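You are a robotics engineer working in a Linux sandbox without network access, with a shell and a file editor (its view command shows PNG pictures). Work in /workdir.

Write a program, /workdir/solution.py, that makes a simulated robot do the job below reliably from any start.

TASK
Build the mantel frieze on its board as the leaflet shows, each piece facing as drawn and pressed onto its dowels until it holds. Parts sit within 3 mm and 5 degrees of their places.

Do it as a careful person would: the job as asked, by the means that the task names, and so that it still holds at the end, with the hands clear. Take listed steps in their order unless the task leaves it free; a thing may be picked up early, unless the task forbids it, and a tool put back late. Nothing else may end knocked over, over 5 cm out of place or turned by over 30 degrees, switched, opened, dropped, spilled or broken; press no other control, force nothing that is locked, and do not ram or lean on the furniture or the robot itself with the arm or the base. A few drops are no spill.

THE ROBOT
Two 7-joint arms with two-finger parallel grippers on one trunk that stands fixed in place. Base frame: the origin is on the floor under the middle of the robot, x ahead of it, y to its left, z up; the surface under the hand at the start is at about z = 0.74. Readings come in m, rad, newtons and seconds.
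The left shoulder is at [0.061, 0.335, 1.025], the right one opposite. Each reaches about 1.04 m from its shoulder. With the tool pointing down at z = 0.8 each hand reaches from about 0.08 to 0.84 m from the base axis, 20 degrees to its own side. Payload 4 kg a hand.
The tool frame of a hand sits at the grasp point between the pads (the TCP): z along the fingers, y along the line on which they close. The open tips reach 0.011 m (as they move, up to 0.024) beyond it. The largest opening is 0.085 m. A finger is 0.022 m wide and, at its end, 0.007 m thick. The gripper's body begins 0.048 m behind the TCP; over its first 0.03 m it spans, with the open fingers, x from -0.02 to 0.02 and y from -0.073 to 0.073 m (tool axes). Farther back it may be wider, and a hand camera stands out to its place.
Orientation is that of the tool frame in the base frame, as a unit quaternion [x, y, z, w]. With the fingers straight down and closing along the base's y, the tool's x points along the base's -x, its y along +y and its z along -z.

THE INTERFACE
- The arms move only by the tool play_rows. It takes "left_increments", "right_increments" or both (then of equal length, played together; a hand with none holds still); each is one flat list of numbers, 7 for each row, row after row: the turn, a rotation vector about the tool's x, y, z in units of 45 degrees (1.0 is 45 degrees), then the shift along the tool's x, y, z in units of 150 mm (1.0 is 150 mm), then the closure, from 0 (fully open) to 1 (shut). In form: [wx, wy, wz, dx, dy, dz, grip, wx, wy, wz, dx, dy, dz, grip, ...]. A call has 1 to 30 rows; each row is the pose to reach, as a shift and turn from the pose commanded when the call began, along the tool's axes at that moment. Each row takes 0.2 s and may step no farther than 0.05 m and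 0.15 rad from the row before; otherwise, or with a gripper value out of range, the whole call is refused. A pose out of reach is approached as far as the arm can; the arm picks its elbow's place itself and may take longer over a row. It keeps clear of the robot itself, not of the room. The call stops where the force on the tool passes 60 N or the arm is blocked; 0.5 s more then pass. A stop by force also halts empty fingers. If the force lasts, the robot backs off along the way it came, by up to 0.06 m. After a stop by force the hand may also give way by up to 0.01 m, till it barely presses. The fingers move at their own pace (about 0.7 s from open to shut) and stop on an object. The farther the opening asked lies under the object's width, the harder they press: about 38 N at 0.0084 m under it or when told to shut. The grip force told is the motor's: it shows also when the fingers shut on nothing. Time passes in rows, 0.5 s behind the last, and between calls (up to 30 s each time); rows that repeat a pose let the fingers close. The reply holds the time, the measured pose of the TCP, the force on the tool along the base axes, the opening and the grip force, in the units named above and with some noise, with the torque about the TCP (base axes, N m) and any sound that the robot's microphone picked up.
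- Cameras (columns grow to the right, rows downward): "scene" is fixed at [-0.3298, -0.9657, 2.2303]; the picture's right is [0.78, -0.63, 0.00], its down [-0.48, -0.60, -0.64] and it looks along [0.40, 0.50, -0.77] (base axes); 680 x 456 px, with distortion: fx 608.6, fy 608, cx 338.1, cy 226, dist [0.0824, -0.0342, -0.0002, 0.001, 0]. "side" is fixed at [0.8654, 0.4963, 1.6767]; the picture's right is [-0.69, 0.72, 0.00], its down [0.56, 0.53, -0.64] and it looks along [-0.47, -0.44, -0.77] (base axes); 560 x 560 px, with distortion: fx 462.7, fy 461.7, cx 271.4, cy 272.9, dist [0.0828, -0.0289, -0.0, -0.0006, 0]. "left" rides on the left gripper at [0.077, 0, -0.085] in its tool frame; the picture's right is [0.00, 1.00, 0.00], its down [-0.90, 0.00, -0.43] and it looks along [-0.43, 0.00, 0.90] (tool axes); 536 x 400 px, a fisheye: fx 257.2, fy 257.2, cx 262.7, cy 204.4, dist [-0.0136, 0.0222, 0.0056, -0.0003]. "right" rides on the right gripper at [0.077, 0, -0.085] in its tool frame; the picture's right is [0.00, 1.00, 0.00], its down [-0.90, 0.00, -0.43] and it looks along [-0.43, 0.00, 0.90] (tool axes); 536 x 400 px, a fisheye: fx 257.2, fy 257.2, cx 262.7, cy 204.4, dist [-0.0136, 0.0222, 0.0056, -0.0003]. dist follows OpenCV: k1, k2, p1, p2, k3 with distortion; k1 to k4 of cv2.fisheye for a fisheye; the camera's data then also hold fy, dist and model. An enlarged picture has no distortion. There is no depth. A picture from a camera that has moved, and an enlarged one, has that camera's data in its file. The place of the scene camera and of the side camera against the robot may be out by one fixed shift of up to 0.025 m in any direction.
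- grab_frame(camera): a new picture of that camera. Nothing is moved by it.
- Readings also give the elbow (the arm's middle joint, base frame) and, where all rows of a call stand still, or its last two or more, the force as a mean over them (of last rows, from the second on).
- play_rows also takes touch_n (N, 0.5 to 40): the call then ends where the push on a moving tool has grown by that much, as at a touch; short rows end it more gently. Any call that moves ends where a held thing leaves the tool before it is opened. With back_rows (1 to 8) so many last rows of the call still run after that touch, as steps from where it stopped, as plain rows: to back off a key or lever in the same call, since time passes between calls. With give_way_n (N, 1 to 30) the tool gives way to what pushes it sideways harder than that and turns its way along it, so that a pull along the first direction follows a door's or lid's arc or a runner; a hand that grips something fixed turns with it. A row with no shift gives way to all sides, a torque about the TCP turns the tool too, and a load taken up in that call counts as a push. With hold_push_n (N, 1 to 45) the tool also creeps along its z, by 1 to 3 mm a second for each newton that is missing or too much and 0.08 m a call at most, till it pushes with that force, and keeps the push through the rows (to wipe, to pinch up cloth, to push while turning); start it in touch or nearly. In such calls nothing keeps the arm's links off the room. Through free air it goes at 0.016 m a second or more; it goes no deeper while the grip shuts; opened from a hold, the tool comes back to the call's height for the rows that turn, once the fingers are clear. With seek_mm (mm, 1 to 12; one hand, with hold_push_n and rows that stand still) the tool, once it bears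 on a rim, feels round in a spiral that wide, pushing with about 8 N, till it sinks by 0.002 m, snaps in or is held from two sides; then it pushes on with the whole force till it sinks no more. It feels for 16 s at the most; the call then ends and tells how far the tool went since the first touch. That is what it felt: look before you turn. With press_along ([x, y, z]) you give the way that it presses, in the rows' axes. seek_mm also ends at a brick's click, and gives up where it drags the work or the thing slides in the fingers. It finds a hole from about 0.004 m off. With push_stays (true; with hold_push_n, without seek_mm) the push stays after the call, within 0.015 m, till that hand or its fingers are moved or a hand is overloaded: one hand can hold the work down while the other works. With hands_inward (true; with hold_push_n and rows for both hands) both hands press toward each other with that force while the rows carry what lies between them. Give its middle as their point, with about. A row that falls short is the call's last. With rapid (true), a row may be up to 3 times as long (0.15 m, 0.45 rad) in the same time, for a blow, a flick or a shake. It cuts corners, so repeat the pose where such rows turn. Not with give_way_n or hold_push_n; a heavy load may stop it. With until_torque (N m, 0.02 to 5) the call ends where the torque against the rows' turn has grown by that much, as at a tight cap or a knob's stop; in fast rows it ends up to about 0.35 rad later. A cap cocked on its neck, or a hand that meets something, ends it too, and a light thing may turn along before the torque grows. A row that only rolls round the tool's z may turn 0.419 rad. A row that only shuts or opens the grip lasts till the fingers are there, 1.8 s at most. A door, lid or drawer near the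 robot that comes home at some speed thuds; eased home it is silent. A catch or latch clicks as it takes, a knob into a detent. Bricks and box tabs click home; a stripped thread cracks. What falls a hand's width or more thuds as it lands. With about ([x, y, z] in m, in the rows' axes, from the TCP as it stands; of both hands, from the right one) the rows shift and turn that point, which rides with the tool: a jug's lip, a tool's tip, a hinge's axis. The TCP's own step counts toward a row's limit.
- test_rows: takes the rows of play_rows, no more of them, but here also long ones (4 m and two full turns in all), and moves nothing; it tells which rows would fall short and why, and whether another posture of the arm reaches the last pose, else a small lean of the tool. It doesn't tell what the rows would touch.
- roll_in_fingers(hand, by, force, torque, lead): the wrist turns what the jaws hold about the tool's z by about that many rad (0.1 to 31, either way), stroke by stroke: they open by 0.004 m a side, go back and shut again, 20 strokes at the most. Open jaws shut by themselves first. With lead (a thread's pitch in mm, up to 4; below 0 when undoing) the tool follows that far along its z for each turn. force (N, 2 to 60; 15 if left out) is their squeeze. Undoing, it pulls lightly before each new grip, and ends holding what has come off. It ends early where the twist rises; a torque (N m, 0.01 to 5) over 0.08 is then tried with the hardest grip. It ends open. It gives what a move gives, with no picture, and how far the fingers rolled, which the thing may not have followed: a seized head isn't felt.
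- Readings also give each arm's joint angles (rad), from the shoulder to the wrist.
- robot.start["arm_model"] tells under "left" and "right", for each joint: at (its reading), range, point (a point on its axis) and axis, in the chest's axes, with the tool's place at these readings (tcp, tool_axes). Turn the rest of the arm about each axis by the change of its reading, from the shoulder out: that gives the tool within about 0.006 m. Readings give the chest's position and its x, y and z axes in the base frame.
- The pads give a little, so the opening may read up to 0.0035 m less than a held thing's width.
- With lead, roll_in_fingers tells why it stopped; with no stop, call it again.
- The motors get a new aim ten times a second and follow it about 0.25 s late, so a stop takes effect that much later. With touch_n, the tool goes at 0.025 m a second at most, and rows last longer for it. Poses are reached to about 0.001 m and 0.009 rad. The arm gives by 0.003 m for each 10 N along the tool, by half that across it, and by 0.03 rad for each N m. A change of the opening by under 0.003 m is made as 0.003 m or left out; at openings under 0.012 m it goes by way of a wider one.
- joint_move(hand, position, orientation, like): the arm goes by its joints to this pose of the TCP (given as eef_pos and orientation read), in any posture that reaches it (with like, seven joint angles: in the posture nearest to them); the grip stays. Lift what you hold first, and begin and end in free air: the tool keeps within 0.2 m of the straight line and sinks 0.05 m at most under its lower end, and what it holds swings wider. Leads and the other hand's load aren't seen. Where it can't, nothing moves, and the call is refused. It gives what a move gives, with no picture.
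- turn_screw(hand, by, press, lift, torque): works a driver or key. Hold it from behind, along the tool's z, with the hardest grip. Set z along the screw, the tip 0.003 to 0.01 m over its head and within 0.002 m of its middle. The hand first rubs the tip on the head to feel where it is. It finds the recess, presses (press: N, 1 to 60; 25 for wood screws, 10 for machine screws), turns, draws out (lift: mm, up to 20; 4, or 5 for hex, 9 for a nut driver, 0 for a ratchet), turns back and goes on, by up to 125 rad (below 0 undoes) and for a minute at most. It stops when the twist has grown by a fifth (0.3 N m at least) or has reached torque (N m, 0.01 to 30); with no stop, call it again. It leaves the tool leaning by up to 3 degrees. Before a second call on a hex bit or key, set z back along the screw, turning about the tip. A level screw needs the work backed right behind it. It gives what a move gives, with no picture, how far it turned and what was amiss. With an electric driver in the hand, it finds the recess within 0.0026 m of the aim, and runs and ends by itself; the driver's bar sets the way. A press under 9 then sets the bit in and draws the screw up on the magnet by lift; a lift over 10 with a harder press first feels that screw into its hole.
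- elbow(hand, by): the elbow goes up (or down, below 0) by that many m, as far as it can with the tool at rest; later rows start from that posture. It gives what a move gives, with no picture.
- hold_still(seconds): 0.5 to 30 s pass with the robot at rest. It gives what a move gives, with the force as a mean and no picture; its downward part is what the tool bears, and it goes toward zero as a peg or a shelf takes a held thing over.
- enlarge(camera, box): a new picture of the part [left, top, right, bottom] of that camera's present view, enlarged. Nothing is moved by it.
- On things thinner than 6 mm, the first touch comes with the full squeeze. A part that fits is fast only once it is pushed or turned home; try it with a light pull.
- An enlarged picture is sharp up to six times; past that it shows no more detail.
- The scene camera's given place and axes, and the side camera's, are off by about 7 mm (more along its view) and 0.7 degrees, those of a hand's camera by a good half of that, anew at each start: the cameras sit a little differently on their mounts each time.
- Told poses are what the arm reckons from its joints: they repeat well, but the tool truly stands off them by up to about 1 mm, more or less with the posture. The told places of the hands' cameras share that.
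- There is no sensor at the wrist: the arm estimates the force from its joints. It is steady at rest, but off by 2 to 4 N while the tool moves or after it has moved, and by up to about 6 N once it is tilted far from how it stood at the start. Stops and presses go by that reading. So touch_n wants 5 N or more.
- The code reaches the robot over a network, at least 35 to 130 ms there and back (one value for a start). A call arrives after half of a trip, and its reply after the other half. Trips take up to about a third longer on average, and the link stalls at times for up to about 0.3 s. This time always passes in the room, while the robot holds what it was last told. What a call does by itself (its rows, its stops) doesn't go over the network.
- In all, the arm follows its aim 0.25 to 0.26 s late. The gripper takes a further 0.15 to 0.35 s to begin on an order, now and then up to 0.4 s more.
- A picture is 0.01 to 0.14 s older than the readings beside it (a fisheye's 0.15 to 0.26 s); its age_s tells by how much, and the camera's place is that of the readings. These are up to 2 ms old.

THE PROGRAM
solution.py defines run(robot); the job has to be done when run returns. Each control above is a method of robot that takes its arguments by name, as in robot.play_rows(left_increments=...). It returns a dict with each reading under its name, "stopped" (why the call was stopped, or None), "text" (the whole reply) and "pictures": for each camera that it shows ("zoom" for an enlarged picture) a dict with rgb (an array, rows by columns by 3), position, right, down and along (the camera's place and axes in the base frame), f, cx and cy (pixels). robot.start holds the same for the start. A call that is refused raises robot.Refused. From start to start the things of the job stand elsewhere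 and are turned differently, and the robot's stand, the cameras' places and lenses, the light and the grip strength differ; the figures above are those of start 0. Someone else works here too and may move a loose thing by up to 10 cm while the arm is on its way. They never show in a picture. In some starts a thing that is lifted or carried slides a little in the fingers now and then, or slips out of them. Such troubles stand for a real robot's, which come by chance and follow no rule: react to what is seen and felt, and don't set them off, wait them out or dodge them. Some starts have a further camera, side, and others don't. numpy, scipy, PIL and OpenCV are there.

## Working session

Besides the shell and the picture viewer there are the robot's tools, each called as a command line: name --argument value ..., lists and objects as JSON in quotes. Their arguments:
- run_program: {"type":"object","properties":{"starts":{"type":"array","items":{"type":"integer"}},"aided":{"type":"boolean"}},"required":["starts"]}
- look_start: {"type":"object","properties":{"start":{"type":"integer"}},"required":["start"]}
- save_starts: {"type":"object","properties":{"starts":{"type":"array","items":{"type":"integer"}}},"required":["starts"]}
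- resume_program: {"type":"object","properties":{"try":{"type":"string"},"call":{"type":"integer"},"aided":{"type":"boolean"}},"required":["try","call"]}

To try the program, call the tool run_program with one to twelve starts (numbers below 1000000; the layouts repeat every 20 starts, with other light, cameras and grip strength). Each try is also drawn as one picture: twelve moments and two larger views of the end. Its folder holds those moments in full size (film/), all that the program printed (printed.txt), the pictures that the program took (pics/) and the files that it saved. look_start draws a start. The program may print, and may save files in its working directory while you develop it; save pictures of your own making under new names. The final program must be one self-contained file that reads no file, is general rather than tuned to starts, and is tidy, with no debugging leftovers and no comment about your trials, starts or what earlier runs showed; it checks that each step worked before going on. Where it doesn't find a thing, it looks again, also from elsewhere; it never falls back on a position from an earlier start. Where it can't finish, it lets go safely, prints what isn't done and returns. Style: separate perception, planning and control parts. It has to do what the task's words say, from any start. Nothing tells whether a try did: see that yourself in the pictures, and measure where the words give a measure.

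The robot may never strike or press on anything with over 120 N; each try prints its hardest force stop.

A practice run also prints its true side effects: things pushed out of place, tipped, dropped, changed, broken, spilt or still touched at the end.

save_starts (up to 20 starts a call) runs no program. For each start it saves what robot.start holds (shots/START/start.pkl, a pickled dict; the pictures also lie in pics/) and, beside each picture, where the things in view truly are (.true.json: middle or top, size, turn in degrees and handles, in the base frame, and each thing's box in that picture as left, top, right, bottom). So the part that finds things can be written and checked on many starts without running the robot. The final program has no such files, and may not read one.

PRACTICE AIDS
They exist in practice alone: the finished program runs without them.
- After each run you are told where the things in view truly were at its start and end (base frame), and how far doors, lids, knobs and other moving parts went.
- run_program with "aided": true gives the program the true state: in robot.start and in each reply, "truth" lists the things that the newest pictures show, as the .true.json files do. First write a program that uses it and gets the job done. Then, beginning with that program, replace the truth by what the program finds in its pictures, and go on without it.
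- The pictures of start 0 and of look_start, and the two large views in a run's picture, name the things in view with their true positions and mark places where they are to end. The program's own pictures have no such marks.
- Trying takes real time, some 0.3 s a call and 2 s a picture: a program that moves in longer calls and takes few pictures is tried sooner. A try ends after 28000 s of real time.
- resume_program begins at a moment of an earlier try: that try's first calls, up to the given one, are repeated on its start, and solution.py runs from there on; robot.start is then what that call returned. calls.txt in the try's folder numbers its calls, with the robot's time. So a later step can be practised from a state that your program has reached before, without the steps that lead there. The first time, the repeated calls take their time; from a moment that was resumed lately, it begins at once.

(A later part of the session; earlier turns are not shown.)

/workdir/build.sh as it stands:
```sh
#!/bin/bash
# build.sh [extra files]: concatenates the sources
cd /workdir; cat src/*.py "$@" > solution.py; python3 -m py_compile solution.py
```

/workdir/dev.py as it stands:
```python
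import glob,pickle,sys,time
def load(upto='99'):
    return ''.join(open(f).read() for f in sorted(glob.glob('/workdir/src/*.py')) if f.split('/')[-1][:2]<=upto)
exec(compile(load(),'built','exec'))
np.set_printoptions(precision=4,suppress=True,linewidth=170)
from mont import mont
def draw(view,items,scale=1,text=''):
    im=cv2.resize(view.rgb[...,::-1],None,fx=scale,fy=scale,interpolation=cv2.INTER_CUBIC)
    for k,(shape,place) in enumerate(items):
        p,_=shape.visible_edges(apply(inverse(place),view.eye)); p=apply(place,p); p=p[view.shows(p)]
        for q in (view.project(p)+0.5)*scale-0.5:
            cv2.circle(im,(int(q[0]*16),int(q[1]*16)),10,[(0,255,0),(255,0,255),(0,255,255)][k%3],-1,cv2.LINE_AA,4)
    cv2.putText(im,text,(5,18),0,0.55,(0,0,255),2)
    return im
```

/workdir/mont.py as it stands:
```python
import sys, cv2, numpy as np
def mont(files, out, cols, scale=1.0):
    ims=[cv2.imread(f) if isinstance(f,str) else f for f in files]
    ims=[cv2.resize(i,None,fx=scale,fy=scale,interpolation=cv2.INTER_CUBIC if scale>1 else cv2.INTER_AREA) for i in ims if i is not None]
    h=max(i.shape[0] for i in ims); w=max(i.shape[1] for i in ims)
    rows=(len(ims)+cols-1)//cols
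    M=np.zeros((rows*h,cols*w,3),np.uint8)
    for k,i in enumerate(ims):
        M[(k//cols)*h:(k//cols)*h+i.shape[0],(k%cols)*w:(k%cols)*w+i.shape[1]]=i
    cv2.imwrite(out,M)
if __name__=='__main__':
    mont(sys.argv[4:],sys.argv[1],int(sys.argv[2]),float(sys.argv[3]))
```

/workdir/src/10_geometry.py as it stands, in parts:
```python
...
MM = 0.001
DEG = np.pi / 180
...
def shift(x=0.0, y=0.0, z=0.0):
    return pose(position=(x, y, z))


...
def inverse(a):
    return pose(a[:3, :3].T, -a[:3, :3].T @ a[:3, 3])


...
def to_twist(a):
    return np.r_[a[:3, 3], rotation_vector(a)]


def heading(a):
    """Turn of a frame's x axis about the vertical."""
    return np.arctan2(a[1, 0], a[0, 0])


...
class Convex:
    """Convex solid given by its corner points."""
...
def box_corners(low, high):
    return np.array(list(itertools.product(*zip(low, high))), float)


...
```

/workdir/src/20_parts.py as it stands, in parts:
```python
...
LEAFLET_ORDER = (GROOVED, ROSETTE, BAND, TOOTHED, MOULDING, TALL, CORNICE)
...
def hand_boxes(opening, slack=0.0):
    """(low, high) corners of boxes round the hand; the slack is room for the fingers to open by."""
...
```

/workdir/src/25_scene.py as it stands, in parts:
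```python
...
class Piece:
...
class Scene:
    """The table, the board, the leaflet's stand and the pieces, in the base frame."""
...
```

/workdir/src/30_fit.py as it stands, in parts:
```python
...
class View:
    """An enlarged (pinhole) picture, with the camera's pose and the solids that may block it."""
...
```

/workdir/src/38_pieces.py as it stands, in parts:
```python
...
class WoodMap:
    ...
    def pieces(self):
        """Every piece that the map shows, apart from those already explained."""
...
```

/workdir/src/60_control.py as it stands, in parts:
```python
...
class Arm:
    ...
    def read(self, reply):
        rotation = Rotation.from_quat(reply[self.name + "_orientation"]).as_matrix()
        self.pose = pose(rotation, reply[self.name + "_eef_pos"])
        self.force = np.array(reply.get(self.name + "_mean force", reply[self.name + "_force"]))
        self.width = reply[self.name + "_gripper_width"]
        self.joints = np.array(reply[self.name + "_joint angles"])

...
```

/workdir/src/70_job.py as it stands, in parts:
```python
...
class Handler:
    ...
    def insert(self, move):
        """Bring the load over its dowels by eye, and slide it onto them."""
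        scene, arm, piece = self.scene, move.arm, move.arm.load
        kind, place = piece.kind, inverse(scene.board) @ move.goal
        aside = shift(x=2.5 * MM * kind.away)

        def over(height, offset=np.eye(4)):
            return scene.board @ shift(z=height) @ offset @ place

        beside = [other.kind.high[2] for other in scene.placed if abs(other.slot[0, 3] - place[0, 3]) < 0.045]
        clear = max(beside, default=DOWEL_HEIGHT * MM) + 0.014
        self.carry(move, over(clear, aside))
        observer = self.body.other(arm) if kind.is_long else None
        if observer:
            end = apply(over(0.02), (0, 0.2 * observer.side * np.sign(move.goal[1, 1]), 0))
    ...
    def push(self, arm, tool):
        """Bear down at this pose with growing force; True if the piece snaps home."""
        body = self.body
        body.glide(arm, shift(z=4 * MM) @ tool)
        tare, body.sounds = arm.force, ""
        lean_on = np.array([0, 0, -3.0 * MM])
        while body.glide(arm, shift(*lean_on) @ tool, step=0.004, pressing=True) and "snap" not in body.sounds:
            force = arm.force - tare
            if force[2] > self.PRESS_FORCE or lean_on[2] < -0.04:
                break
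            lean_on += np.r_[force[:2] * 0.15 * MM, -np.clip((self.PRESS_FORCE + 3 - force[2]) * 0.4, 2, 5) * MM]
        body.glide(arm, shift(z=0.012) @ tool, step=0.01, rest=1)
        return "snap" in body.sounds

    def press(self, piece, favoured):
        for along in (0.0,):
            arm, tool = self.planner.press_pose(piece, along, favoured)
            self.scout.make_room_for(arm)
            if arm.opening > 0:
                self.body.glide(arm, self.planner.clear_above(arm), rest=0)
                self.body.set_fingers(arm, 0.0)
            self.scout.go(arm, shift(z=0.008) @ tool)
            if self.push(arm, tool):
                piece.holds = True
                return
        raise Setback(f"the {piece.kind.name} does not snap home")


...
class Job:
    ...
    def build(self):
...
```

run_program --starts '[0]'

```text
start 0: the program ran to its end; ended at 220 s after 107 calls; force stops 0; side effects: none; picture: runs/015_start0/film.png
truly, at the start (base frame, m): grooved block middle [0.431, 0.452, 0.748], turned 136.0 degrees; grooved block middle [0.504, 0.3, 0.748], turned -140.0 degrees; grooved block middle [0.604, 0.337, 0.748], turned 129.0 degrees; grooved block middle [0.641, 0.247, 0.748], turned 71.0 degrees; round rosette middle [0.4, 0.275, 0.747], turned -64.0 degrees; round rosette middle [0.327, 0.229, 0.747], turned 8.0 degrees; round rosette middle [0.354, 0.353, 0.747], turned -95.0 degrees; dark flat band middle [0.314, -0.102, 0.751], turned -86.0 degrees; toothed strip middle [0.403, -0.549, 0.748], turned -167.0 degrees; toothed strip middle [0.606, -0.428, 0.748], turned 157.0 degrees; toothed strip middle [0.514, -0.381, 0.748], turned 69.0 degrees; toothed strip middle [0.509, -0.468, 0.748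], turned 102.0 degrees; rounded moulding middle [0.364, -0.044, 0.753], turned -89.0 degrees; tall block middle [0.71, -0.381, 0.747], turned 68.0 degrees; tall block middle [0.415, -0.344, 0.747], turned 162.0 degrees; tall block middle [0.403, -0.448, 0.747], turned -140.0 degrees
truly, at the end (base frame, m): grooved block middle [0.431, 0.452, 0.748], turned 136.0 degrees; grooved block middle [0.504, 0.3, 0.748], turned -140.0 degrees; grooved block middle [0.552, 0.01, 0.767], turned -90.0 degrees; grooved block middle [0.552, 0.13, 0.767], turned -90.0 degrees; round rosette middle [0.4, 0.275, 0.747], turned -64.0 degrees; round rosette middle [0.327, 0.229, 0.747], turned 8.0 degrees; round rosette middle [0.354, 0.353, 0.747], turned -95.0 degrees; dark flat band middle [0.314, -0.102, 0.751], turned -86.0 degrees; toothed strip middle [0.403, -0.549, 0.748], turned -167.0 degrees; toothed strip middle [0.606, -0.428, 0.748], turned 157.0 degrees; toothed strip middle [0.514, -0.381, 0.748], turned 69.0 degrees; toothed strip middle [0.509, -0.468, 0.748], turned 102.0 degrees; rounded moulding middle [0.364, -0.044, 0.753], turned -89.0 degrees; tall block middle [0.71, -0.381, 0.747], turned 68.0 degrees; tall block middle [0.415, -0.344, 0.747], turned 162.0 degrees; tall block middle [0.403, -0.448, 0.747], turned -140.0 degrees
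, rose0(0.327,0.227,0) 0.22, toot0(0.402,-0.548,-77) 0.21, toot0(0.508,-0.467,-168) 0.17, toot0(0.514,-0.381,158) 0.17, toot0(0.605,-0.429,-112) 0.16
[45 104s 60] == checkpoint grooved block
[47 124s 65] refresh [4, 3, 2, 4, 0, 4, 1] groo0(0.641,0.247,162) 0.50
[47 124s 66] MOVE grooved block left w48 tilt 0/0 to [0.551 0.129 0.758] slot
[50 132s 68] track True 0.79 0.0 0.2 0.3 0.0 -0.1 -0.0
[54 138s 70]   picked w48.0 [-0.5  1.  -1.4]
[57 146s 74]   held 0.75 slide 0.2 0.2 0.0 0.3 0.4 0.1 | at -0.4 -0.2 22.5 -0.3 0.3 0.1 |  B 0.5 0.4 0.0 -0.0 -0.1 -0.0
[60 148s 76]   held 0.73 slide 0.1 -0.2 0.1 0.1 -0.0 0.0 | at -0.2 -0.1 11.2 0.1 -0.1 0.1 |  B 0.9 0.4 -0.3 0.0 0.0 -0.0
[63 151s 78]   held 0.75 slide 0.2 -0.1 -0.1 0.1 -0.1 -0.1 | at 0.7 -0.1 1.6 0.0 -0.3 0.1 |  B -0.0 0.2 0.1 0.0 0.0 -0.0
[64 152s 79]   release  782.5:-1,2,9 782.6:0,1,5
[73 165s 83]    ! play_rows None snap
[74 166s 84]   push True left tilt 0 z0 795.8  797.2:-2,1,9 797.0:-4,3,17 796.0:-5,2,23
[74 166s 84] == checkpoint grooved block
[76 170s 86] refresh [3, 3, 2, 4, 0, 4, 1] groo0(0.605,0.337,-141) 0.62
[76 170s 86] MOVE grooved block left w48 tilt 0/0 to [0.551 0.01  0.758] slot
[79 180s 89] track True 0.82 0.4 0.0 0.0 0.0 -0.1 0.0
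[83 186s 91]   picked w48.0 [0.2 0.2 0.4]
[86 195s 96]   held 0.75 slide 0.7 0.1 0.6 0.1 0.1 -0.1 | at -1.0 -0.7 30.8 -0.3 0.1 0.4 |  B 0.3 0.3 -0.1 0.0 0.1 -0.0
[89 198s 98]   held 0.73 slide 0.2 -0.1 -0.2 -0.1 -0.1 0.0 | at 0.6 0.5 11.3 0.4 0.2 -0.1 |  B -0.8 -0.2 -0.4 0.0 0.0 -0.0
[91 200s 99]    ! play_rows None snap
[92 200s 100]   held 0.75 slide 0.2 -0.1 0.2 -0.1 0.2 -0.0 | at -0.1 0.2 0.3 -0.0 0.0 -0.1 |  B -0.0 -0.0 0.0 0.0 0.0 0.0
[93 202s 101]   release  782.1:0,1,7 782.1:2,-0,4
[107 220s 108]   push False left tilt 0 z0 795.9  796.0:-1,1,6 796.0:-4,3,14 795.9:-5,4,21 795.9:-6,4,29 795.9:-7,5,36 795.8:-7,5,42 795.8:-6,4,44
[107 220s 108] SETBACK the grooved block does not snap home
Traceback (most recent call last):
  File "solution.py", line 1929, in run
    try: JOB.build()
         ~~~~~~~~~^^
  File "solution.py", line 1850, in build
    self.fit_one(kind)
    ~~~~~~~~~~~~^^^^^^
  File "solution.py", line 1878, in new
    r=old(*a,**k)
  File "solution.py", line 1843, in fit_one
    self.handler.press(piece, move.arm)
    ~~~~~~~~~~~~~~~~~~^^^^^^^^^^^^^^^^^
  File "solution.py", line 1804, in press
    raise Setback(f"the {piece.kind.name} does not snap home")
<run_path>.Setback: the grooved block does not snap home

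[107 220s 109] END 1 hold
```

```bash
cd /workdir; python3 - <<'E'
s=open('src/70_job.py').read()
s=s.replace("""        tare, body.sounds = arm.force, ""
""","""        tare = arm.force
""")
s=s.replace("""        aside = shift(x=2.5 * MM * kind.away)
""","""        aside = shift(x=2.5 * MM * kind.away)
        self.body.sounds = ""
""")
s=s.replace("""        for along in (0.0,):
            arm, tool""","""        if "snap" in self.body.sounds:
            piece.holds = True
            return
        for along in (0.0,):
            arm, tool""")
open('src/70_job.py','w').write(s)
E
cat > mk.sh <<'E'
#!/bin/bash
# mk.sh [run call]: development build
cd /workdir
if [ -n "$1" ]; then echo "RESUME=('$1',$2)" > /tmp/resume.py; else echo > /tmp/resume.py; fi
./build.sh hooks.py /tmp/resume.py
E
chmod +x mk.sh; ./mk.sh 015_start0 74; head -c 1500 runs/015_start0/printed.txt
```

```text
[31 71s 31] mount -1.2 -0.4 4.6 0.4 0.3 0.1 board 559.8 -51.0 757.9 -0.0 0.1 -0.1 rms 0.52 [17, 17, 16, 18, 20]
[45 104s 45] mount 1.9 1.4 -3.4 -0.0 0.0 -0.1 board 559.2 -50.3 757.7 -0.1 0.0 0.1 rms 0.58 [17, 16, 16, 22, 21]
[45 104s 60] refresh [4, 3, 2, 4, 0, 4, 1] corn0(0.418,-0.052,-0) 0.78, dark0(0.365,-0.044,-179) 0.58, dark0(0.314,-0.102,4) 0.59, groo0(0.504,0.300,-50) 0.54, groo0(0.430,0.452,-134) 0.42, groo0(0.640,0.247,161) 0.49, groo0(0.604,0.337,-141) 0.38, tall1(0.709,-0.381,159) 0.15, tall1(0.402,-0.447,130) 0.10, tall1(0.414,-0.345,72) 0.09, tall1(0.592,-0.344,-108) 0.11, rose0(0.353,0.353,1) 0.26, rose0(0.399,0.275,-2) 0.25, rose0(0.327,0.227,0) 0.22, toot0(0.402,-0.548,-77) 0.21, toot0(0.508,-0.467,-168) 0.17, toot0(0.514,-0.381,158) 0.17, toot0(0.605,-0.429,-112) 0.16
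[45 104s 60] == checkpoint grooved block
[47 124s 65] refresh [4, 3, 2, 4, 0, 4, 1] groo0(0.641,0.247,162) 0.50
[47 124s 66] MOVE grooved block left w48 tilt 0/0 to [0.551 0.129 0.758] slot
[50 132s 68] track True 0.79 0.0 0.2 0.3 0.0 -0.1 -0.0
[54 138s 70]   picked w48.0 [-0.5  1.  -1.4]
[57 146s 74]   held 0.75 slide 0.2 0.2 0.0 0.3 0.4 0.1 | at -0.4 -0.2 22.5 -0.3 0.3 0.1 |  B 0.5 0.4 0.0 -0.0 -0.1 -0.0
[60 148s 76]   held 0.73 slide 0.1 -0.2 0.1 0.1 -0.0 0.0 | at -0.2 -0.1 11.2 0.1 -0.1 0.1 |  B 0.9 0.4 -0.3 0.0 0.0 -0.0
[63 151s 78]   held 0.75 slide 0.2 -0.1 -0.1 0.1 -0.1 -0.1 | at 0.7 -0.1 1.6 0.0 -0.3 0.1 |  B -0.0 0.2 0.1 0.0 0.0 -0.0
[64 152s 79]   release  782.5:-1,2,9 782.6:0,1,5
[7
```

resume_program --try "015_start0" --call 74

```text
start 0: the program ran to its end; ended at 904 s after 436 calls; force stops 0; side effects: frieze mutule1 is still touched; picture: runs/016_start0/film.png
truly, at the start (base frame, m): grooved block middle [0.431, 0.452, 0.748], turned 136.0 degrees; grooved block middle [0.504, 0.3, 0.748], turned -140.0 degrees; grooved block middle [0.604, 0.337, 0.748], turned 129.0 degrees; grooved block middle [0.641, 0.247, 0.748], turned 71.0 degrees; round rosette middle [0.4, 0.275, 0.747], turned -64.0 degrees; round rosette middle [0.327, 0.229, 0.747], turned 8.0 degrees; round rosette middle [0.354, 0.353, 0.747], turned -95.0 degrees; dark flat band middle [0.314, -0.102, 0.751], turned -86.0 degrees; toothed strip middle [0.403, -0.549, 0.748], turned -167.0 degrees; toothed strip middle [0.606, -0.428, 0.748], turned 157.0 degrees; toothed strip middle [0.514, -0.381, 0.748], turned 69.0 degrees; toothed strip middle [0.509, -0.468, 0.748], turned 102.0 degrees; rounded moulding middle [0.364, -0.044, 0.753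], turned -89.0 degrees; tall block middle [0.71, -0.381, 0.747], turned 68.0 degrees; tall block middle [0.415, -0.344, 0.747], turned 162.0 degrees; tall block middle [0.403, -0.448, 0.747], turned -140.0 degrees
truly, at the end (base frame, m): grooved block middle [0.552, -0.23, 0.767], turned -90.0 degrees; grooved block middle [0.552, -0.11, 0.767], turned -90.0 degrees; grooved block middle [0.552, 0.01, 0.767], turned -90.0 degrees; grooved block middle [0.552, 0.13, 0.767], turned -90.0 degrees; round rosette middle [0.552, -0.05, 0.765], turned -62.0 degrees; round rosette middle [0.552, -0.17, 0.765], turned 30.0 degrees; round rosette middle [0.552, 0.07, 0.765], turned 142.0 degrees; dark flat band middle [0.509, -0.05, 0.769], turned 90.0 degrees; toothed strip middle [0.49, -0.23, 0.766], turned -90.0 degrees; toothed strip middle [0.49, -0.11, 0.766], turned -90.0 degrees; toothed strip middle [0.49, 0.13, 0.766], turned -90.0 degrees; toothed strip middle [0.49, 0.01, 0.766], turned -90.0 degrees; rounded moulding middle [0.596, -0.05, 0.771], turned -90.0 degrees; tall block middle [0.71, -0.381, 0.747], turned 68.0 degrees; tall block middle [0.614, 0.01, 0.782], turned -90.0 degrees; tall block middle [0.403, -0.448, 0.747], turned -140.0 degrees
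ilt 30/60 to [ 0.422 -0.344  0.74 ] stage
[467 843s 374] track True 0.90 -0.4 -0.6 0.5 -0.0 0.2 0.0
[471 849s 376]   picked w48.0 [-1.7  1.2  1.7]
[474 856s 379]   held 0.95 slide -1.3 0.3 -0.6 -0.2 0.3 0.2 | at -188.7 -113.0 15.9 -0.2 0.4 -30.2 | 
[476 859s 380]   release 
[478 862s 381] == checkpoint tall block
[480 865s 386] refresh [0, 0, 0, 0, 0, 4, 1] tall0(0.422,-0.344,-30) 0.11
[480 865s 387] MOVE tall block right w48 tilt 0/0 to [0.611 0.009 0.758] slot
[483 874s 389] track True 0.93 -0.2 0.4 0.1 -0.1 0.1 -0.0
[487 881s 391]   picked w48.0 [-2.8  1.  -0.5]
[489 885s 394]   held 0.93 slide -0.1 0.0 0.8 -0.1 0.2 0.1 | at 1.9 0.5 38.3 -0.2 -0.2 0.0 |  B -0.4 -0.1 0.1 -0.0 0.1 -0.0
[492 888s 396]   held 0.96 slide 2.7 0.2 -0.6 -0.1 -0.2 -0.0 | at 4.4 -0.8 10.4 0.2 0.1 0.0 |  B 0.4 0.2 1.3 -0.0 0.2 0.0
[494 891s 397]    ! play_rows stopped in row 4 (right hand): the force on the tool changed by as much as was asked; the commanded pose now lies on the row's line, as far along as the tool got None
[495 891s 398]   held 0.97 slide 2.5 0.1 -0.1 -0.0 -0.5 0.1 | at 0.3 0.2 6.8 -0.3 1.1 0.2 |  B 0.6 0.6 1.4 -0.0 0.1 0.0
[497 893s 399]   held 0.96 slide 2.5 0.1 -0.2 0.1 -0.2 0.1 | at 3.4 -0.1 11.3 -0.1 -0.1 0.2 |  B 0.4 0.4 1.2 -0.0 0.1 0.0
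[500 896s 401]   held 0.97 slide 2.8 0.0 -0.4 -0.1 -0.2 0.1 | at -0.1 0.3 6.2 -0.1 0.7 0.1 |  B 0.7 0.2 0.9 -0.1 0.1 0.0
[502 897s 403]   held 0.97 slide 2.9 -0.0 -0.2 -0.1 -0.8 0.1 | at -0.1 0.4 6.4 0.2 0.8 0.0 |  B 1.2 0.3 1.1 -0.1 0.1 -0.0
[505 900s 405]   held 0.96 slide 4.8 -0.1 0.6 -0.1 -9.0 0.1 | at 0.9 0.2 6.9 -0.0 8.9 -0.0 |  B 1.3 0.4 1.0 -0.1 0.1 -0.1
[507 901s 407]   held 0.96 slide 3.5 -0.1 0.2 -0.0 -3.8 0.0 | at 1.3 0.2 7.6 -0.0 3.8 -0.1 |  B 0.7 0.6 0.8 -0.0 0.1 -0.0
[510 904s 409]   held 0.66 slide 0.6 -0.2 -1.0 -0.1 1.8 0.0 | at 1.5 0.2 7.5 -0.0 -2.0 -0.0 |  B 0.5 0.3 0.8 -0.1 0.1 -0.1
[510 904s 409] SETBACK the tall block does not go onto its dowels
Traceback (most recent call last):
  File "solution.py", line 1933, in run
    try: JOB.build()
         ~~~~~~~~~^^
  File "solution.py", line 1854, in build
    self.fit_one(kind)
    ~~~~~~~~~~~~^^^^^^
  File "solution.py", line 1882, in new
    r=old(*a,**k)
  File "solution.py", line 1846, in fit_one
    self.handler.insert(move)
    ~~~~~~~~~~~~~~~~~~~^^^^^^
  File "solution.py", line 1775, in insert
    raise Setback(f"the {kind.name} does not go onto its dowels")
<run_path>.Setback: the tall block does not go onto its dowels

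[510 904s 410] END 13 hold
```

```bash
cd /workdir; sed 's/: the force on the tool changed.*//' runs/016_start0/printed.txt | cut -c1-175 | sed -n 1,175p | grep -v "checkpoint\|track\|picked" | sed -n 18,150p
```

```text
[140 278s 99]    ! play_rows None snap
[141 280s 99]   push True left tilt 0 z0 796.0  797.2:-1,1,6 797.1:-3,3,13 797.0:-4,4,19 795.8:-5,5,24
[144 287s 103] refresh [1, 3, 2, 4, 0, 4, 1] groo0(0.431,0.453,-134) 0.59
[144 287s 103] MOVE grooved block left w48 tilt 10/10 to [ 0.552 -0.23   0.758] slot
[155 314s 115]   held 0.78 slide -0.4 0.3 0.6 -0.1 0.0 -0.0 | at -0.1 -0.1 30.4 0.4 0.3 -0.2 |  B 0.1 0.4 -0.3 0.0 0.0 -0.0
[158 317s 117]   held 0.76 slide 0.2 0.0 -0.2 -0.1 0.0 -0.1 | at 0.2 -0.4 10.7 0.2 -0.1 -0.3 |  B -0.0 0.4 -0.1 0.0 -0.0 -0.0
[161 320s 119]   held 0.77 slide 0.1 0.0 -0.0 0.1 0.0 -0.1 | at 0.2 -0.3 1.6 -0.3 -0.0 -0.0 |  B -0.0 0.1 -0.1 0.0 -0.0 -0.0
[162 321s 119]   release  784.6:-2,2,6 784.6:-1,1,3
[172 335s 125]    ! play_rows None snap
[173 337s 126]   push True left tilt 16 z0 798.2  799.4:-1,3,5 799.2:-4,5,11 799.2:-4,6,16 798.0:-4,6,22
[176 343s 128] refresh [0, 3, 2, 4, 0, 4, 1] rose0(0.353,0.353,0) 0.45
[176 343s 128] MOVE rosette left w42 tilt 10/10 to [0.551 0.07  0.757] slot
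[186 363s 137]   held 0.62 slide -0.1 0.0 0.1 0.3 -0.4 -0.3 | at -1.2 -0.2 29.5 -0.2 0.2 0.4 |  B 0.8 -0.2 0.7 0.1 0.1 -0.2
[189 366s 139]   held 0.60 slide 0.1 -0.3 -0.3 -0.1 0.3 -0.4 | at -0.4 0.8 11.9 0.1 0.1 0.2 |  B 0.7 -0.3 0.6 0.0 0.1 -0.1
[191 369s 141]    ! play_rows stopped in row 4 (left hand)
[192 369s 141]   held 0.59 slide 0.2 -0.0 -1.0 0.2 -0.1 -0.2 | at 0.1 0.2 0.8 0.3 0.2 -0.0 |  B 0.8 -0.2 0.6 0.0 0.1 -0.1
[193 370s 142]   release  783.7:-2,-1,5 785.2:-0,-2,-8
[197 376s 145] refresh [0, 2, 2, 4, 0, 4, 1] rose0(0.399,0.275,-2) 0.44
[197 376s 145] MOVE rosette left w42 tilt 0/0 to [ 0.552 -0.05   0.758] slot
[205 390s 151]   held 0.62 slide 0.7 -0.4 -0.5 -0.3 0.4 0.0 | at 0.1 0.7 30.7 0.2 -0.2 -0.1 |  B 0.4 0.3 0.9 0.1 0.0 -0.0
[208 393s 153]   held 0.62 slide 0.0 -0.3 -0.1 -0.0 -0.0 0.0 | at 0.2 0.5 11.3 -0.0 0.1 -0.2 |  B 0.5 0.0 0.6 0.0 0.0 -0.0
[211 396s 155]   held 0.63 slide -0.3 -0.1 -1.0 0.2 0.6 -0.0 | at 0.5 0.1 2.1 0.7 0.0 0.6 |  B 0.6 -0.4 0.3 -0.1 0.1 -0.1
[212 397s 156]   release  783.1:-0,3,6 783.2:1,2,3
[221 409s 160]    ! play_rows None snap
[222 410s 160]   push True left tilt 0 z0 795.5  796.5:-3,2,7 796.3:-4,3,14 795.4:-6,4,20
[224 414s 162] refresh [0, 1, 2, 4, 0, 4, 1] rose0(0.327,0.228,3) 0.44
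[224 414s 162] MOVE rosette right w42 tilt 0/0 to [ 0.552 -0.171  0.758] slot
[236 439s 173]   held 0.63 slide -0.4 0.8 0.4 0.0 0.0 -0.1 | at -0.1 0.8 30.2 0.1 -0.2 -0.1 |  B 0.8 -0.2 0.9 -0.0 0.1 0.0
[239 442s 175]   held 0.60 slide 0.7 0.8 -0.1 0.1 0.2 0.0 | at 1.0 1.1 11.6 0.3 0.1 0.0 |  B 0.7 -0.1 0.2 -0.1 0.1 -0.1
[242 445s 177]   held 0.63 slide 0.5 0.9 -0.1 0.0 0.9 -0.1 | at 0.0 0.5 1.8 0.2 0.6 0.1 |  B 0.7 0.1 0.4 -0.0 -0.1 -0.0
[243 446s 177]   release  784.8:-4,-0,8 784.9:-3,-0,5
[252 458s 182]    ! play_rows None snap
[253 460s 183]   push True right tilt 0 z0 795.9  796.1:-2,1,5 795.9:-4,-1,14 795.0:-5,-1,21
[257 467s 187] refresh [0, 0, 1, 4, 1, 4, 1] roun0(0.366,-0.044,-179) 0.42
[261 474s 192] refresh [0, 0, 1, 4, 1, 4, 1] dark0(0.315,-0.103,4) 0.68
[261 474s 192] MOVE dark band left w14 tilt 0/0 to [ 0.51  -0.051  0.758] slot
[276 510s 208]   held 0.76 slide -0.3 -0.3 0.3 0.3 -0.3 -0.1 | at -2.4 -0.6 30.6 -0.3 -0.2 -0.4 |  B 0.7 0.2 0.6 0.1 0.3 -0.1 B 0.7 -0.2 -0.2 0.1 0.4 0.2
[280 514s 211]   held 0.78 slide -0.2 -0.2 -0.2 0.1 -0.1 -0.0 | at -3.0 -0.6 11.3 -0.3 -0.1 0.2 |  B 0.7 0.0 0.6 0.1 0.3 -0.1 B 0.3 -0.2 -0.0 -0.0 0.3 0.1
[283 516s 213]   held 0.80 slide -0.2 -0.2 -0.3 0.1 -0.2 -0.0 | at 0.4 -0.0 10.7 0.0 0.4 0.1 |  B 0.6 0.1 0.7 0.0 0.3 -0.0 B 0.2 -0.2 -0.0 -0.0 0.2 0.1
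[286 518s 216]   held 0.81 slide -0.0 -0.3 -0.2 0.0 0.1 -0.0 | at 0.2 -0.2 1.5 -0.0 -0.2 0.0 |  B 0.8 0.0 0.6 0.1 0.2 -0.0 B 0.1 -0.3 0.0 -0.1 0.2 0.1
[287 519s 217]   release  794.4:-0,-1,6 794.4:-1,-1,5
[299 539s 224]    ! play_rows None snap
[300 541s 225]   push True left tilt 0 z0 804.5  805.1:-1,1,7 805.0:-4,3,14 804.9:-5,4,22 803.8:-5,5,28
[304 551s 229] refresh [0, 0, 0, 4, 1, 4, 1] toot0(0.514,-0.382,158) 0.18
[304 551s 229] MOVE toothed strip right w48 tilt 0/0 to [0.495 0.13  0.759] slot
[313 570s 238]   held 0.77 slide -2.5 -0.4 0.3 -0.1 0.5 -0.2 | at -0.4 -0.0 35.4 0.2 0.7 0.3 |  B -0.0 -0.2 1.1 -0.2 0.0 -0.1
[316 573s 241]   held 0.77 slide 0.0 -0.0 -0.3 -0.2 -0.2 -0.0 | at -2.4 0.3 11.1 0.3 -0.2 0.0 |  B -0.1 -0.2 1.4 -0.0 0.1 -0.2
[319 576s 243]   held 0.80 slide -0.4 0.1 0.2 -0.1 0.2 0.1 | at 0.9 0.2 0.4 0.1 0.2 -0.0 |  B -0.0 -0.2 1.2 -0.1 0.2 -0.1
[320 577s 244]   release  783.4:-2,0,4 783.5:-1,2,1
[330 590s 249]    ! play_rows None snap
[331 592s 250]   push True right tilt 8 z0 800.5  800.0:-1,-1,3 799.8:-3,-4,10 799.5:-4,-3,18 798.4:-6,-4,23
[335 605s 255] refresh [0, 0, 0, 3, 1, 4, 1] toot0(0.509,-0.468,-169) 0.22
[335 605s 255] MOVE toothed strip right w48 tilt 0/0 to [0.495 0.009 0.759] slot
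[345 628s 266]   held 0.82 slide -1.8 -0.6 0.5 -0.2 0.4 -0.3 | at -1.7 -0.3 35.9 0.0 0.4 0.5 |  B -0.1 -0.3 1.3 -0.0 0.2 -0.0
[348 631s 269]   held 0.77 slide -0.2 -0.3 -0.1 -0.2 -0.5 -0.1 | at -2.6 -0.8 11.1 -0.0 -0.5 0.1 |  B -0.1 -0.4 1.3 0.0 0.1 -0.0
[351 634s 271]   held 0.78 slide -0.2 -0.1 -0.1 -0.1 0.6 0.0 | at 1.0 0.2 0.1 0.3 0.3 -0.2 |  B -0.4 -0.3 1.3 -0.0 0.2 0.0
[352 635s 272]   release  783.1:-1,1,6 783.2:1,3,0
[361 647s 276]    ! play_rows None snap
[362 649s 277]   push True right tilt 8 z0 800.7  800.0:-1,1,5 799.8:-3,-1,12 798.7:-3,-1,19
[366 662s 282] refresh [0, 0, 0, 2, 1, 4, 1] toot0(0.606,-0.428,-113) 0.16
[366 662s 282] MOVE toothed strip right w48 tilt 0/0 to [ 0.495 -0.111  0.759] slot
[377 685s 293]   held 0.71 slide -1.9 -0.2 -1.0 -0.2 0.3 -0.2 | at -1.7 -0.8 36.3 -0.1 0.6 0.3 |  B 0.2 -0.4 1.3 -0.0 0.2 -0.0
[380 688s 296]   held 0.70 slide 0.2 -0.2 -0.2 -0.3 -0.3 -0.2 | at -2.2 0.1 11.4 0.3 -0.4 0.1 |  B 0.1 -0.5 1.4 0.0 0.1 0.0
[383 691s 298]   held 0.76 slide -0.3 -0.2 0.1 0.0 0.8 0.1 | at 0.9 0.2 0.2 0.1 0.3 -0.2 |  B -0.5 -0.7 1.3 -0.0 0.2 -0.0
[384 692s 299]   release  782.0:-1,3,6 782.2:0,4,2
[393 704s 303]    ! play_rows None snap
[394 706s 304]   push True right tilt 8 z0 800.8  800.1:-2,1,4 799.8:-3,0,13 798.6:-5,-2,20
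[398 719s 309] refresh [0, 0, 0, 1, 1, 4, 1] toot0(0.403,-0.549,-78) 0.20
[398 719s 309] MOVE toothed strip right w48 tilt 0/0 to [ 0.494 -0.232  0.759] slot
[408 742s 319]   held 0.71 slide -0.9 -0.4 0.5 -0.1 0.7 -0.2 | at -1.7 -0.1 35.7 -0.1 0.8 0.1 |  B -0.1 -0.8 0.8 0.2 0.0 0.0
[411 745s 322]   held 0.77 slide -0.0 -0.2 -0.3 -0.3 0.0 -0.2 | at -3.3 0.9 11.3 0.4 0.2 0.4 |  B -0.1 -0.7 1.0 0.0 0.1 0.0
[414 748s 324]   held 0.72 slide -0.0 -0.5 -0.1 0.1 -0.7 0.2 | at 1.0 0.4 0.5 0.1 -1.0 -0.3 |  B 0.0 -0.8 1.0 -0.0 0.2 0.1
[415 749s 325]   release  783.1:-2,-0,9 783.3:0,1,3
[424 761s 329]    ! play_rows None snap
[425 762s 330]   push True right tilt 8 z0 800.7  800.1:-3,3,6 799.7:-5,2,16 798.8:-4,-1,23
[432 780s 338] refresh [0, 0, 0, 0, 1, 4, 1] roun0(0.366,-0.044,1) 0.52
[432 780s 338] MOVE rounded moulding left w16 tilt 0/0 to [ 0.596 -0.052  0.758] slot
[445 810s 351]   held 0.92 slide -0.4 -0.1 -1.5 0.1 0.5 0.1 | at 3.0 -1.3 33.0 0.8 0.3 -0.2 |  B 0.0 -0.5 0.5 0.0 -0.1 0.0 B 0.6 -0.3 0.3 -0.1 0.2 0.0
[449 814s 354]   held 0.83 slide -0.0 0.1 -0.5 -0.1 -0.1 -0.0 | at 2.3 0.5 11.3 -0.5 0.1 -0.2 |  B 0.3 -0.5 0.7 0.0 -0.1 0.0 B 0.5 -0.3 0.2 -0.0 0.2 -0.0
[452 816s 357]   held 0.83 slide -0.2 -0.2 -0.3 -0.0 -0.1 0.0 | at 0.6 -0.6 11.2 -0.2 -0.2 0.2 |  B 0.0 -0.4 0.7 -0.0 -0.1 0.0 B 0.4 -0.3 0.1 -0.0 0.2 -0.0
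[455 818s 361]   held 0.86 slide 0.6 -0.1 0.1 0.0 0.0 0.0 | at -0.4 0.5 10.4 0.2 0.2 -0.1 |  B 0.2 -0.3 0.6 -0.0 -0.1 0.0 B 0.3 -0.3 0.1 0.0 0.2 -0.0
[456 820s 362]    ! play_rows stopped in row 4 (left hand)
[458 820s 364]   held 0.89 slide 0.1 -0.6 -0.6 -0.2 0.2 0.1 | at 0.1 0.8 0.6 0.4 0.0 -0.0 |  B -0.1 -0.4 0.6 -0.0 -0.1 0.1 B 0.3 -0.4 0.0 0.0 0.2 -0.1
[459 822s 364]   release  791.4:-2,3,9 791.4:0,-0,-7
[465 836s 370] refresh [0, 0, 0, 0, 0, 4, 1] tall1(0.415,-0.344,72) 0.12
[465 836s 371] MOVE tall block right w48 tilt 30/60 to [ 0.422 -0.344  0.74 ] stage
[474 856s 379]   held 0.95 slide -1.3 0.3 -0.6 -0.2 0.3 0.2 | at -188.7 -113.0 15.9 -0.2 0.4 -30.2 | 
[476 859s 380]   release 
[480 865s 386] refresh [0, 0, 0, 0, 0, 4, 1] tall0(0.422,-0.344,-30) 0.11
[480 865s 387] MOVE tall block right w48 tilt 0/0 to [0.611 0.009 0.758] slot
[489 885s 394]   held 0.93 slide -0.1 0.0 0.8 -0.1 0.2 0.1 | at 1.9 0.5 38.3 -0.2 -0.2 0.0 |  B -0.4 -0.1 0.1 -0.0 0.1 -0.0
[492 888s 396]   held 0.96 slide 2.7 0.2 -0.6 -0.1 -0.2 -0.0 | at 4.4 -0.8 10.4 0.2 0.1 0.0 |  B 0.4 0.2 1.3 -0.0 0.2 0.0
[494 891s 397]    ! play_rows stopped in row 4 (right hand)
[495 891s 398]   held 0.97 slide 2.5 0.1 -0.1 -0.0 -0.5 0.1 | at 0.3 0.2 6.8 -0.3 1.1 0.2 |  B 0.6 0.6 1.4 -0.0 0.1 0.0
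[497 893s 399]   held 0.96 slide 2.5 0.1 -0.2 0.1 -0.2 0.1 | at 3.4 -0.1 11.3 -0.1 -0.1 0.2 |  B 0.4 0.4 1.2 -0.0 0.1 0.0
[500 896s 401]   held 0.97 slide 2.8 0.0 -0.4 -0.1 -0.2 0.1 | at -0.1 0.3 6.2 -0.1 0.7 0.1 |  B 0.7 0.2 0.9 -0.1 0.1 0.0
[502 897s 403]   held 0.97 slide 2.9 -0.0 -0.2 -0.1 -0.8 0.1 | at -0.1 0.4 6.4 0.2 0.8 0.0 |  B 1.2 0.3 1.1 -0.1 0.1 -0.0
[505 900s 405]   held 0.96 slide 4.8 -0.1 0.6 -0.1 -9.0 0.1 | at 0.9 0.2 6.9 -0.0 8.9 -0.0 |  B 1.3 0.4 1.0 -0.1 0.1 -0.1
[507 901s 407]   held 0.96 slide 3.5 -0.1 0.2 -0.0 -3.8 0.0 | at 1.3 0.2 7.6 -0.0 3.8 -0.1 |  B 0.7 0.6 0.8 -0.0 0.1 -0.0
[510 904s 409]   held 0.66 slide 0.6 -0.2 -1.0 -0.1 1.8 0.0 | at 1.5 0.2 7.5 -0.0 -2.0 -0.0 |  B 0.5 0.3 0.8 -0.1 0.1 -0.1
[510 904s 409] SETBACK the tall block does not go onto its dowels
Traceback (most recent call last):
  File "solution.py", line 1933, in run
    try: JOB.build()
         ~~~~~~~~~^^
  File "solution.py", line 1854, in build
    self.fit_one(kind)
    ~~~~~~~~~~~~^^^^^^
  File "solution.py", line 1882, in new
    r=old(*a,**k)
  File "solution.py", line 1846, in fit_one
    self.handler.insert(move)
    ~~~~~~~~~~~~~~~~~~~^^^^^^
  File "solution.py", line 1775, in insert
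    raise Setback(f"the {kind.name} does not go onto its dowels")
<run_path>.Setback: the tall block does not go onto its dowels
```

View /workdir/runs/016_start0/film.png

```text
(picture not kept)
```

```bash
cd /workdir; cat > rv.py <<'E'
from dev import *
def load_run(run):
    V=pickle.load(open(f'runs/{run}/views.pkl','rb')); return {d['call']:d for d in V}
def scene_from(st):
    sc=Scene(); sc.table_height,sc.table_outline,sc.board,sc.stand=st['scene']
    for k,T,score,slot,holds,insp in st['pieces']:
        p=Piece(LEAFLET_ORDER[k],T,score); p.slot=None if slot is None else p.kind.slots[slot]; p.holds=holds; sc.pieces.append(p)
    return sc
def view_from(d):
    arms={a['name']:a for a in d['state']['arms']}; a=arms[d['arm']]; o=arms['left' if d['arm']=='right' else 'right']
    bl=[(d['tool'],Convex(box_corners(*b)),1*MM) for b in hand_boxes(a['width'])[:7]]+[(o['pose'],Convex(box_corners(*b)),1*MM) for b in hand_boxes(o['width'])]
    v=View(dict(rgb=cv2.imdecode(d['jpg'],1),f=d['f'],cx=d['cx'],cy=d['cy']),d['camera'],bl); v.tool=d['tool']; v.warmth-=a['table_warmth']; v.arm=a
    return v
def tw(T): return ' '.join(f'{v:.1f}' for v in to_twist(T)*[1e3,1e3,1e3,57.3,57.3,57.3])
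if __name__=='__main__':
    R=load_run(sys.argv[1]); ims=[]
    for c in eval(sys.argv[2]):
        d=R[c]; v=view_from(d); sc=scene_from(d['state'])
        ims.append(draw(v,[(p.kind.shape,p.pose) for p in sc.pieces] if len(sys.argv)>3 else [],text=str(c)))
    mont(ims,'v/a.png',min(3,len(ims)),1 if len(ims)<7 else 0.8)
E
python3 rv.py 016_start0 "[489,492,495,497,500,510]" 1
```

```text
(no output)
```

View /workdir/v/a.png

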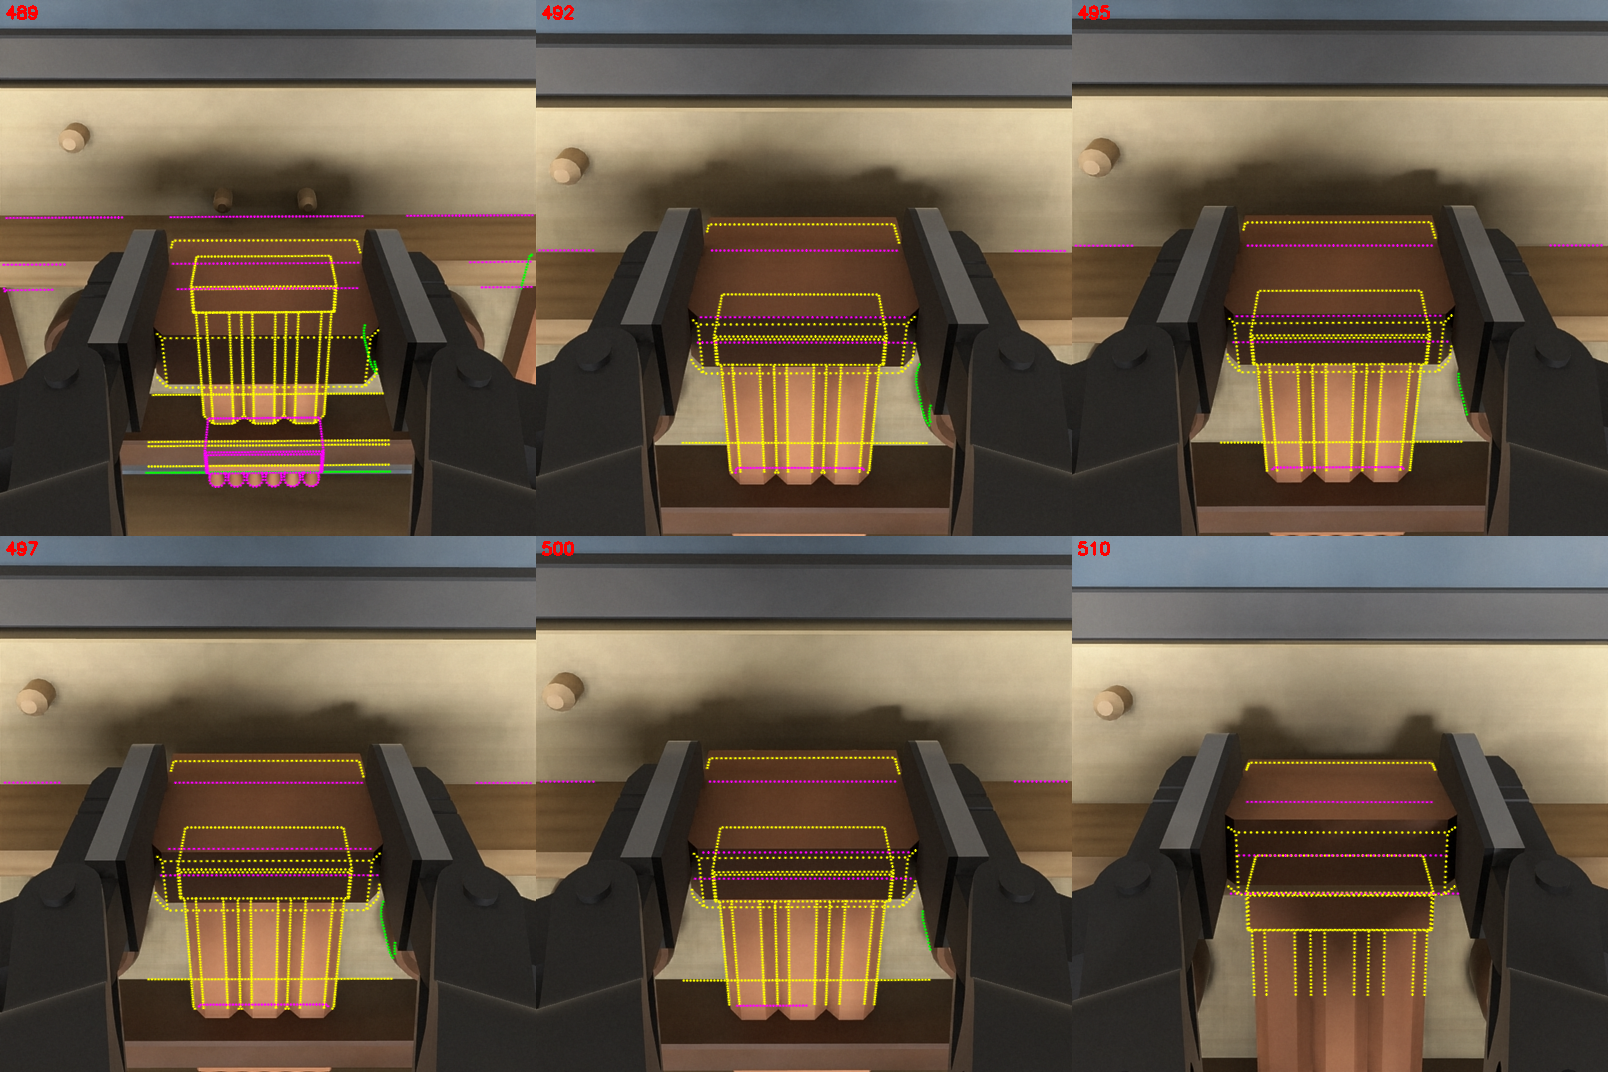

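```bash
cd /workdir; cat > t5.py <<'E'
from rv import *
R=load_run(sys.argv[1])
for c,d in R.items():
    a={a['name']:a for a in d['state']['arms']}[d['arm']]
    if c>400 or c%5==0: print(c,d['arm'],tw(inverse(d['tool'])@a['pose']),'|',a['joints'],round(heading(a['pose'])/DEG))
E
python3 t5.py 016_start0
```

```text
115 left -0.2 0.4 -0.1 -0.1 -0.0 -0.1 | [ 0.621  0.806  0.881  1.862 -0.815  0.881 -1.593] 130
155 left -0.3 -0.2 0.0 -0.1 0.0 0.1 | [ 0.85   1.264 -0.316  0.447  0.45   1.361  2.135] 180
205 left -0.3 0.5 0.5 -0.0 0.1 0.0 | [ 0.99   1.051  0.794  1.119 -0.719  1.236 -1.813] 90
255 right -0.7 -0.8 0.5 0.0 0.1 -0.0 | [-0.304  0.75  -1.405  1.731  0.668  1.258  0.864] 120
275 left -0.1 0.4 0.1 0.0 0.0 0.1 | [ 1.005  0.916  0.606  1.281 -0.529  1.098 -1.913] 90
280 right -1.2 -1.3 0.4 -0.1 0.3 -0.1 | [-1.229  1.293 -1.398  1.874  0.803  0.862  1.18 ] 90
285 left -0.1 0.3 0.2 -0.0 -0.0 0.0 | [ 0.998  0.96   0.59   1.293 -0.545  1.045 -1.908] 90
335 right 0.3 0.2 0.1 0.0 0.1 -0.1 | [-0.215  0.752 -0.021  1.37   0.073  1.127 -2.712] -165
345 right -0.1 0.3 0.1 -0.0 0.1 -0.0 | [ 0.113  1.189 -1.281  1.422  1.138  1.367  1.71 ] 180
370 right -1.7 -1.2 0.2 0.0 0.1 -0.0 | [-0.63   1.056 -0.93   1.395  0.876  1.133  0.74 ] 67
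380 right -0.1 0.2 0.2 -0.0 -0.0 -0.1 | [-0.164  1.134 -1.236  1.705  1.161  1.213  1.74 ] 180
402 right -0.8 -1.5 0.5 -0.1 0.1 -0.1 | [-1.204  0.878 -1.014  1.955  0.981  0.906  1.454] 103
408 right -0.3 0.2 0.1 -0.0 0.0 -0.1 | [-0.461  1.016 -1.225  1.824  1.066  1.152  1.984] 180
411 right -0.0 0.3 0.3 -0.1 0.1 -0.0 | [-0.447  1.042 -1.182  1.861  1.126  1.093  1.937] 180
414 right 0.1 0.4 0.2 -0.1 0.0 -0.1 | [-0.431  1.054 -1.155  1.862  1.152  1.073  1.915] 179
427 right 0.1 0.1 0.3 0.0 0.1 -0.1 | [-0.012  0.883 -1.311  1.415  0.726  1.51   1.874] 180
432 right -0.1 0.8 0.4 -0.1 0.1 -0.0 | [-0.351  0.658 -0.017  1.887 -0.66   1.1   -2.063] -165
437 left -0.3 0.3 0.3 0.0 0.1 0.0 | [ 1.161  0.716  0.433  1.724 -0.401  0.782 -2.119] 91
444 left -0.1 0.2 0.1 -0.1 -0.0 -0.1 | [ 0.771  1.063  0.436  0.867 -0.391  1.281 -2.   ] 90
445 right -2.8 -0.0 0.7 0.1 0.1 -0.1 | [-0.443  0.894 -0.433  1.257 -0.164  1.326  0.115] 0
448 left 0.0 -0.0 0.3 -0.0 0.1 -0.0 | [ 0.764  1.068  0.421  0.93  -0.41   1.203 -1.972] 90
449 right -2.9 -0.2 0.7 0.1 0.1 -0.1 | [-0.443  0.894 -0.433  1.257 -0.164  1.326  0.115] 0
451 left 0.0 0.2 0.3 0.1 0.0 -0.0 | [ 0.775  1.065  0.426  0.941 -0.407  1.196 -1.984] 90
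452 right -2.8 -0.1 0.8 0.1 0.1 -0.1 | [-0.443  0.894 -0.433  1.257 -0.164  1.326  0.115] 0
454 left -0.2 0.1 0.2 -0.1 0.1 -0.0 | [ 0.773  1.07   0.426  0.929 -0.403  1.208 -1.984] 90
455 right -2.8 -0.1 0.8 0.0 0.1 -0.1 | [-0.443  0.894 -0.433  1.257 -0.164  1.326  0.115] 0
457 left -0.2 0.5 0.2 -0.0 0.1 -0.1 | [ 0.771  1.084  0.422  0.934 -0.408  1.19  -1.983] 90
458 right -2.8 -0.2 0.7 0.0 0.1 -0.1 | [-0.443  0.894 -0.433  1.257 -0.164  1.326  0.115] 0
465 right -1.9 -0.9 0.3 -0.0 0.2 -0.1 | [-0.768  0.356 -0.585  2.239  0.18   0.545  0.853] 45
467 right -1.9 -1.1 0.6 -0.0 0.1 -0.0 | [ 0.127  0.737 -0.286  1.915  0.703  1.012  0.34 ] 72
474 right -0.3 -0.6 1.4 -0.0 0.1 -0.1 | [-0.586  1.417 -0.887  1.054  0.342  1.876  2.41 ] 150
480 right -0.3 -0.4 0.4 -0.0 -0.0 -0.0 | [-0.744  0.791 -1.005  1.726  0.642  1.127  2.147] 150
483 right -2.4 0.7 0.5 -0.0 0.2 -0.1 | [-0.091  0.531 -0.051  2.087  0.044  0.529 -0.513] -30
489 right -2.6 -0.2 -0.0 0.0 0.2 -0.0 | [ 0.489  1.033 -0.148  0.883  0.136  1.236 -0.609] 0
492 right -2.6 -0.2 0.5 0.0 0.2 -0.0 | [ 0.48   1.072 -0.148  0.89   0.133  1.194 -0.6  ] 0
495 right -2.6 -0.1 0.2 -0.0 0.3 -0.1 | [ 0.485  1.082 -0.147  0.878  0.129  1.21  -0.6  ] 0
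497 right -2.5 -0.1 0.2 -0.0 0.2 -0.1 | [ 0.487  1.066 -0.143  0.899  0.134  1.187 -0.604] 0
500 right -2.8 -0.0 0.4 0.0 0.2 -0.1 | [ 0.485  1.077 -0.145  0.894  0.129  1.194 -0.602] 0
502 right -2.8 0.0 0.3 0.1 0.1 -0.1 | [ 0.485  1.066 -0.145  0.915  0.131  1.169 -0.607] 0
505 right -2.6 0.1 0.4 0.0 0.1 -0.1 | [ 0.489  1.066 -0.138  0.918  0.136  1.155 -0.611] 0
507 right -2.4 0.1 0.0 -0.0 0.2 -0.0 | [ 0.546  0.96  -0.08   1.161  0.197  0.894 -0.702] 0
510 right -2.2 0.2 0.1 0.0 0.1 -0.0 | [ 0.585  0.925 -0.04   1.255  0.229  0.782 -0.754] 0
```

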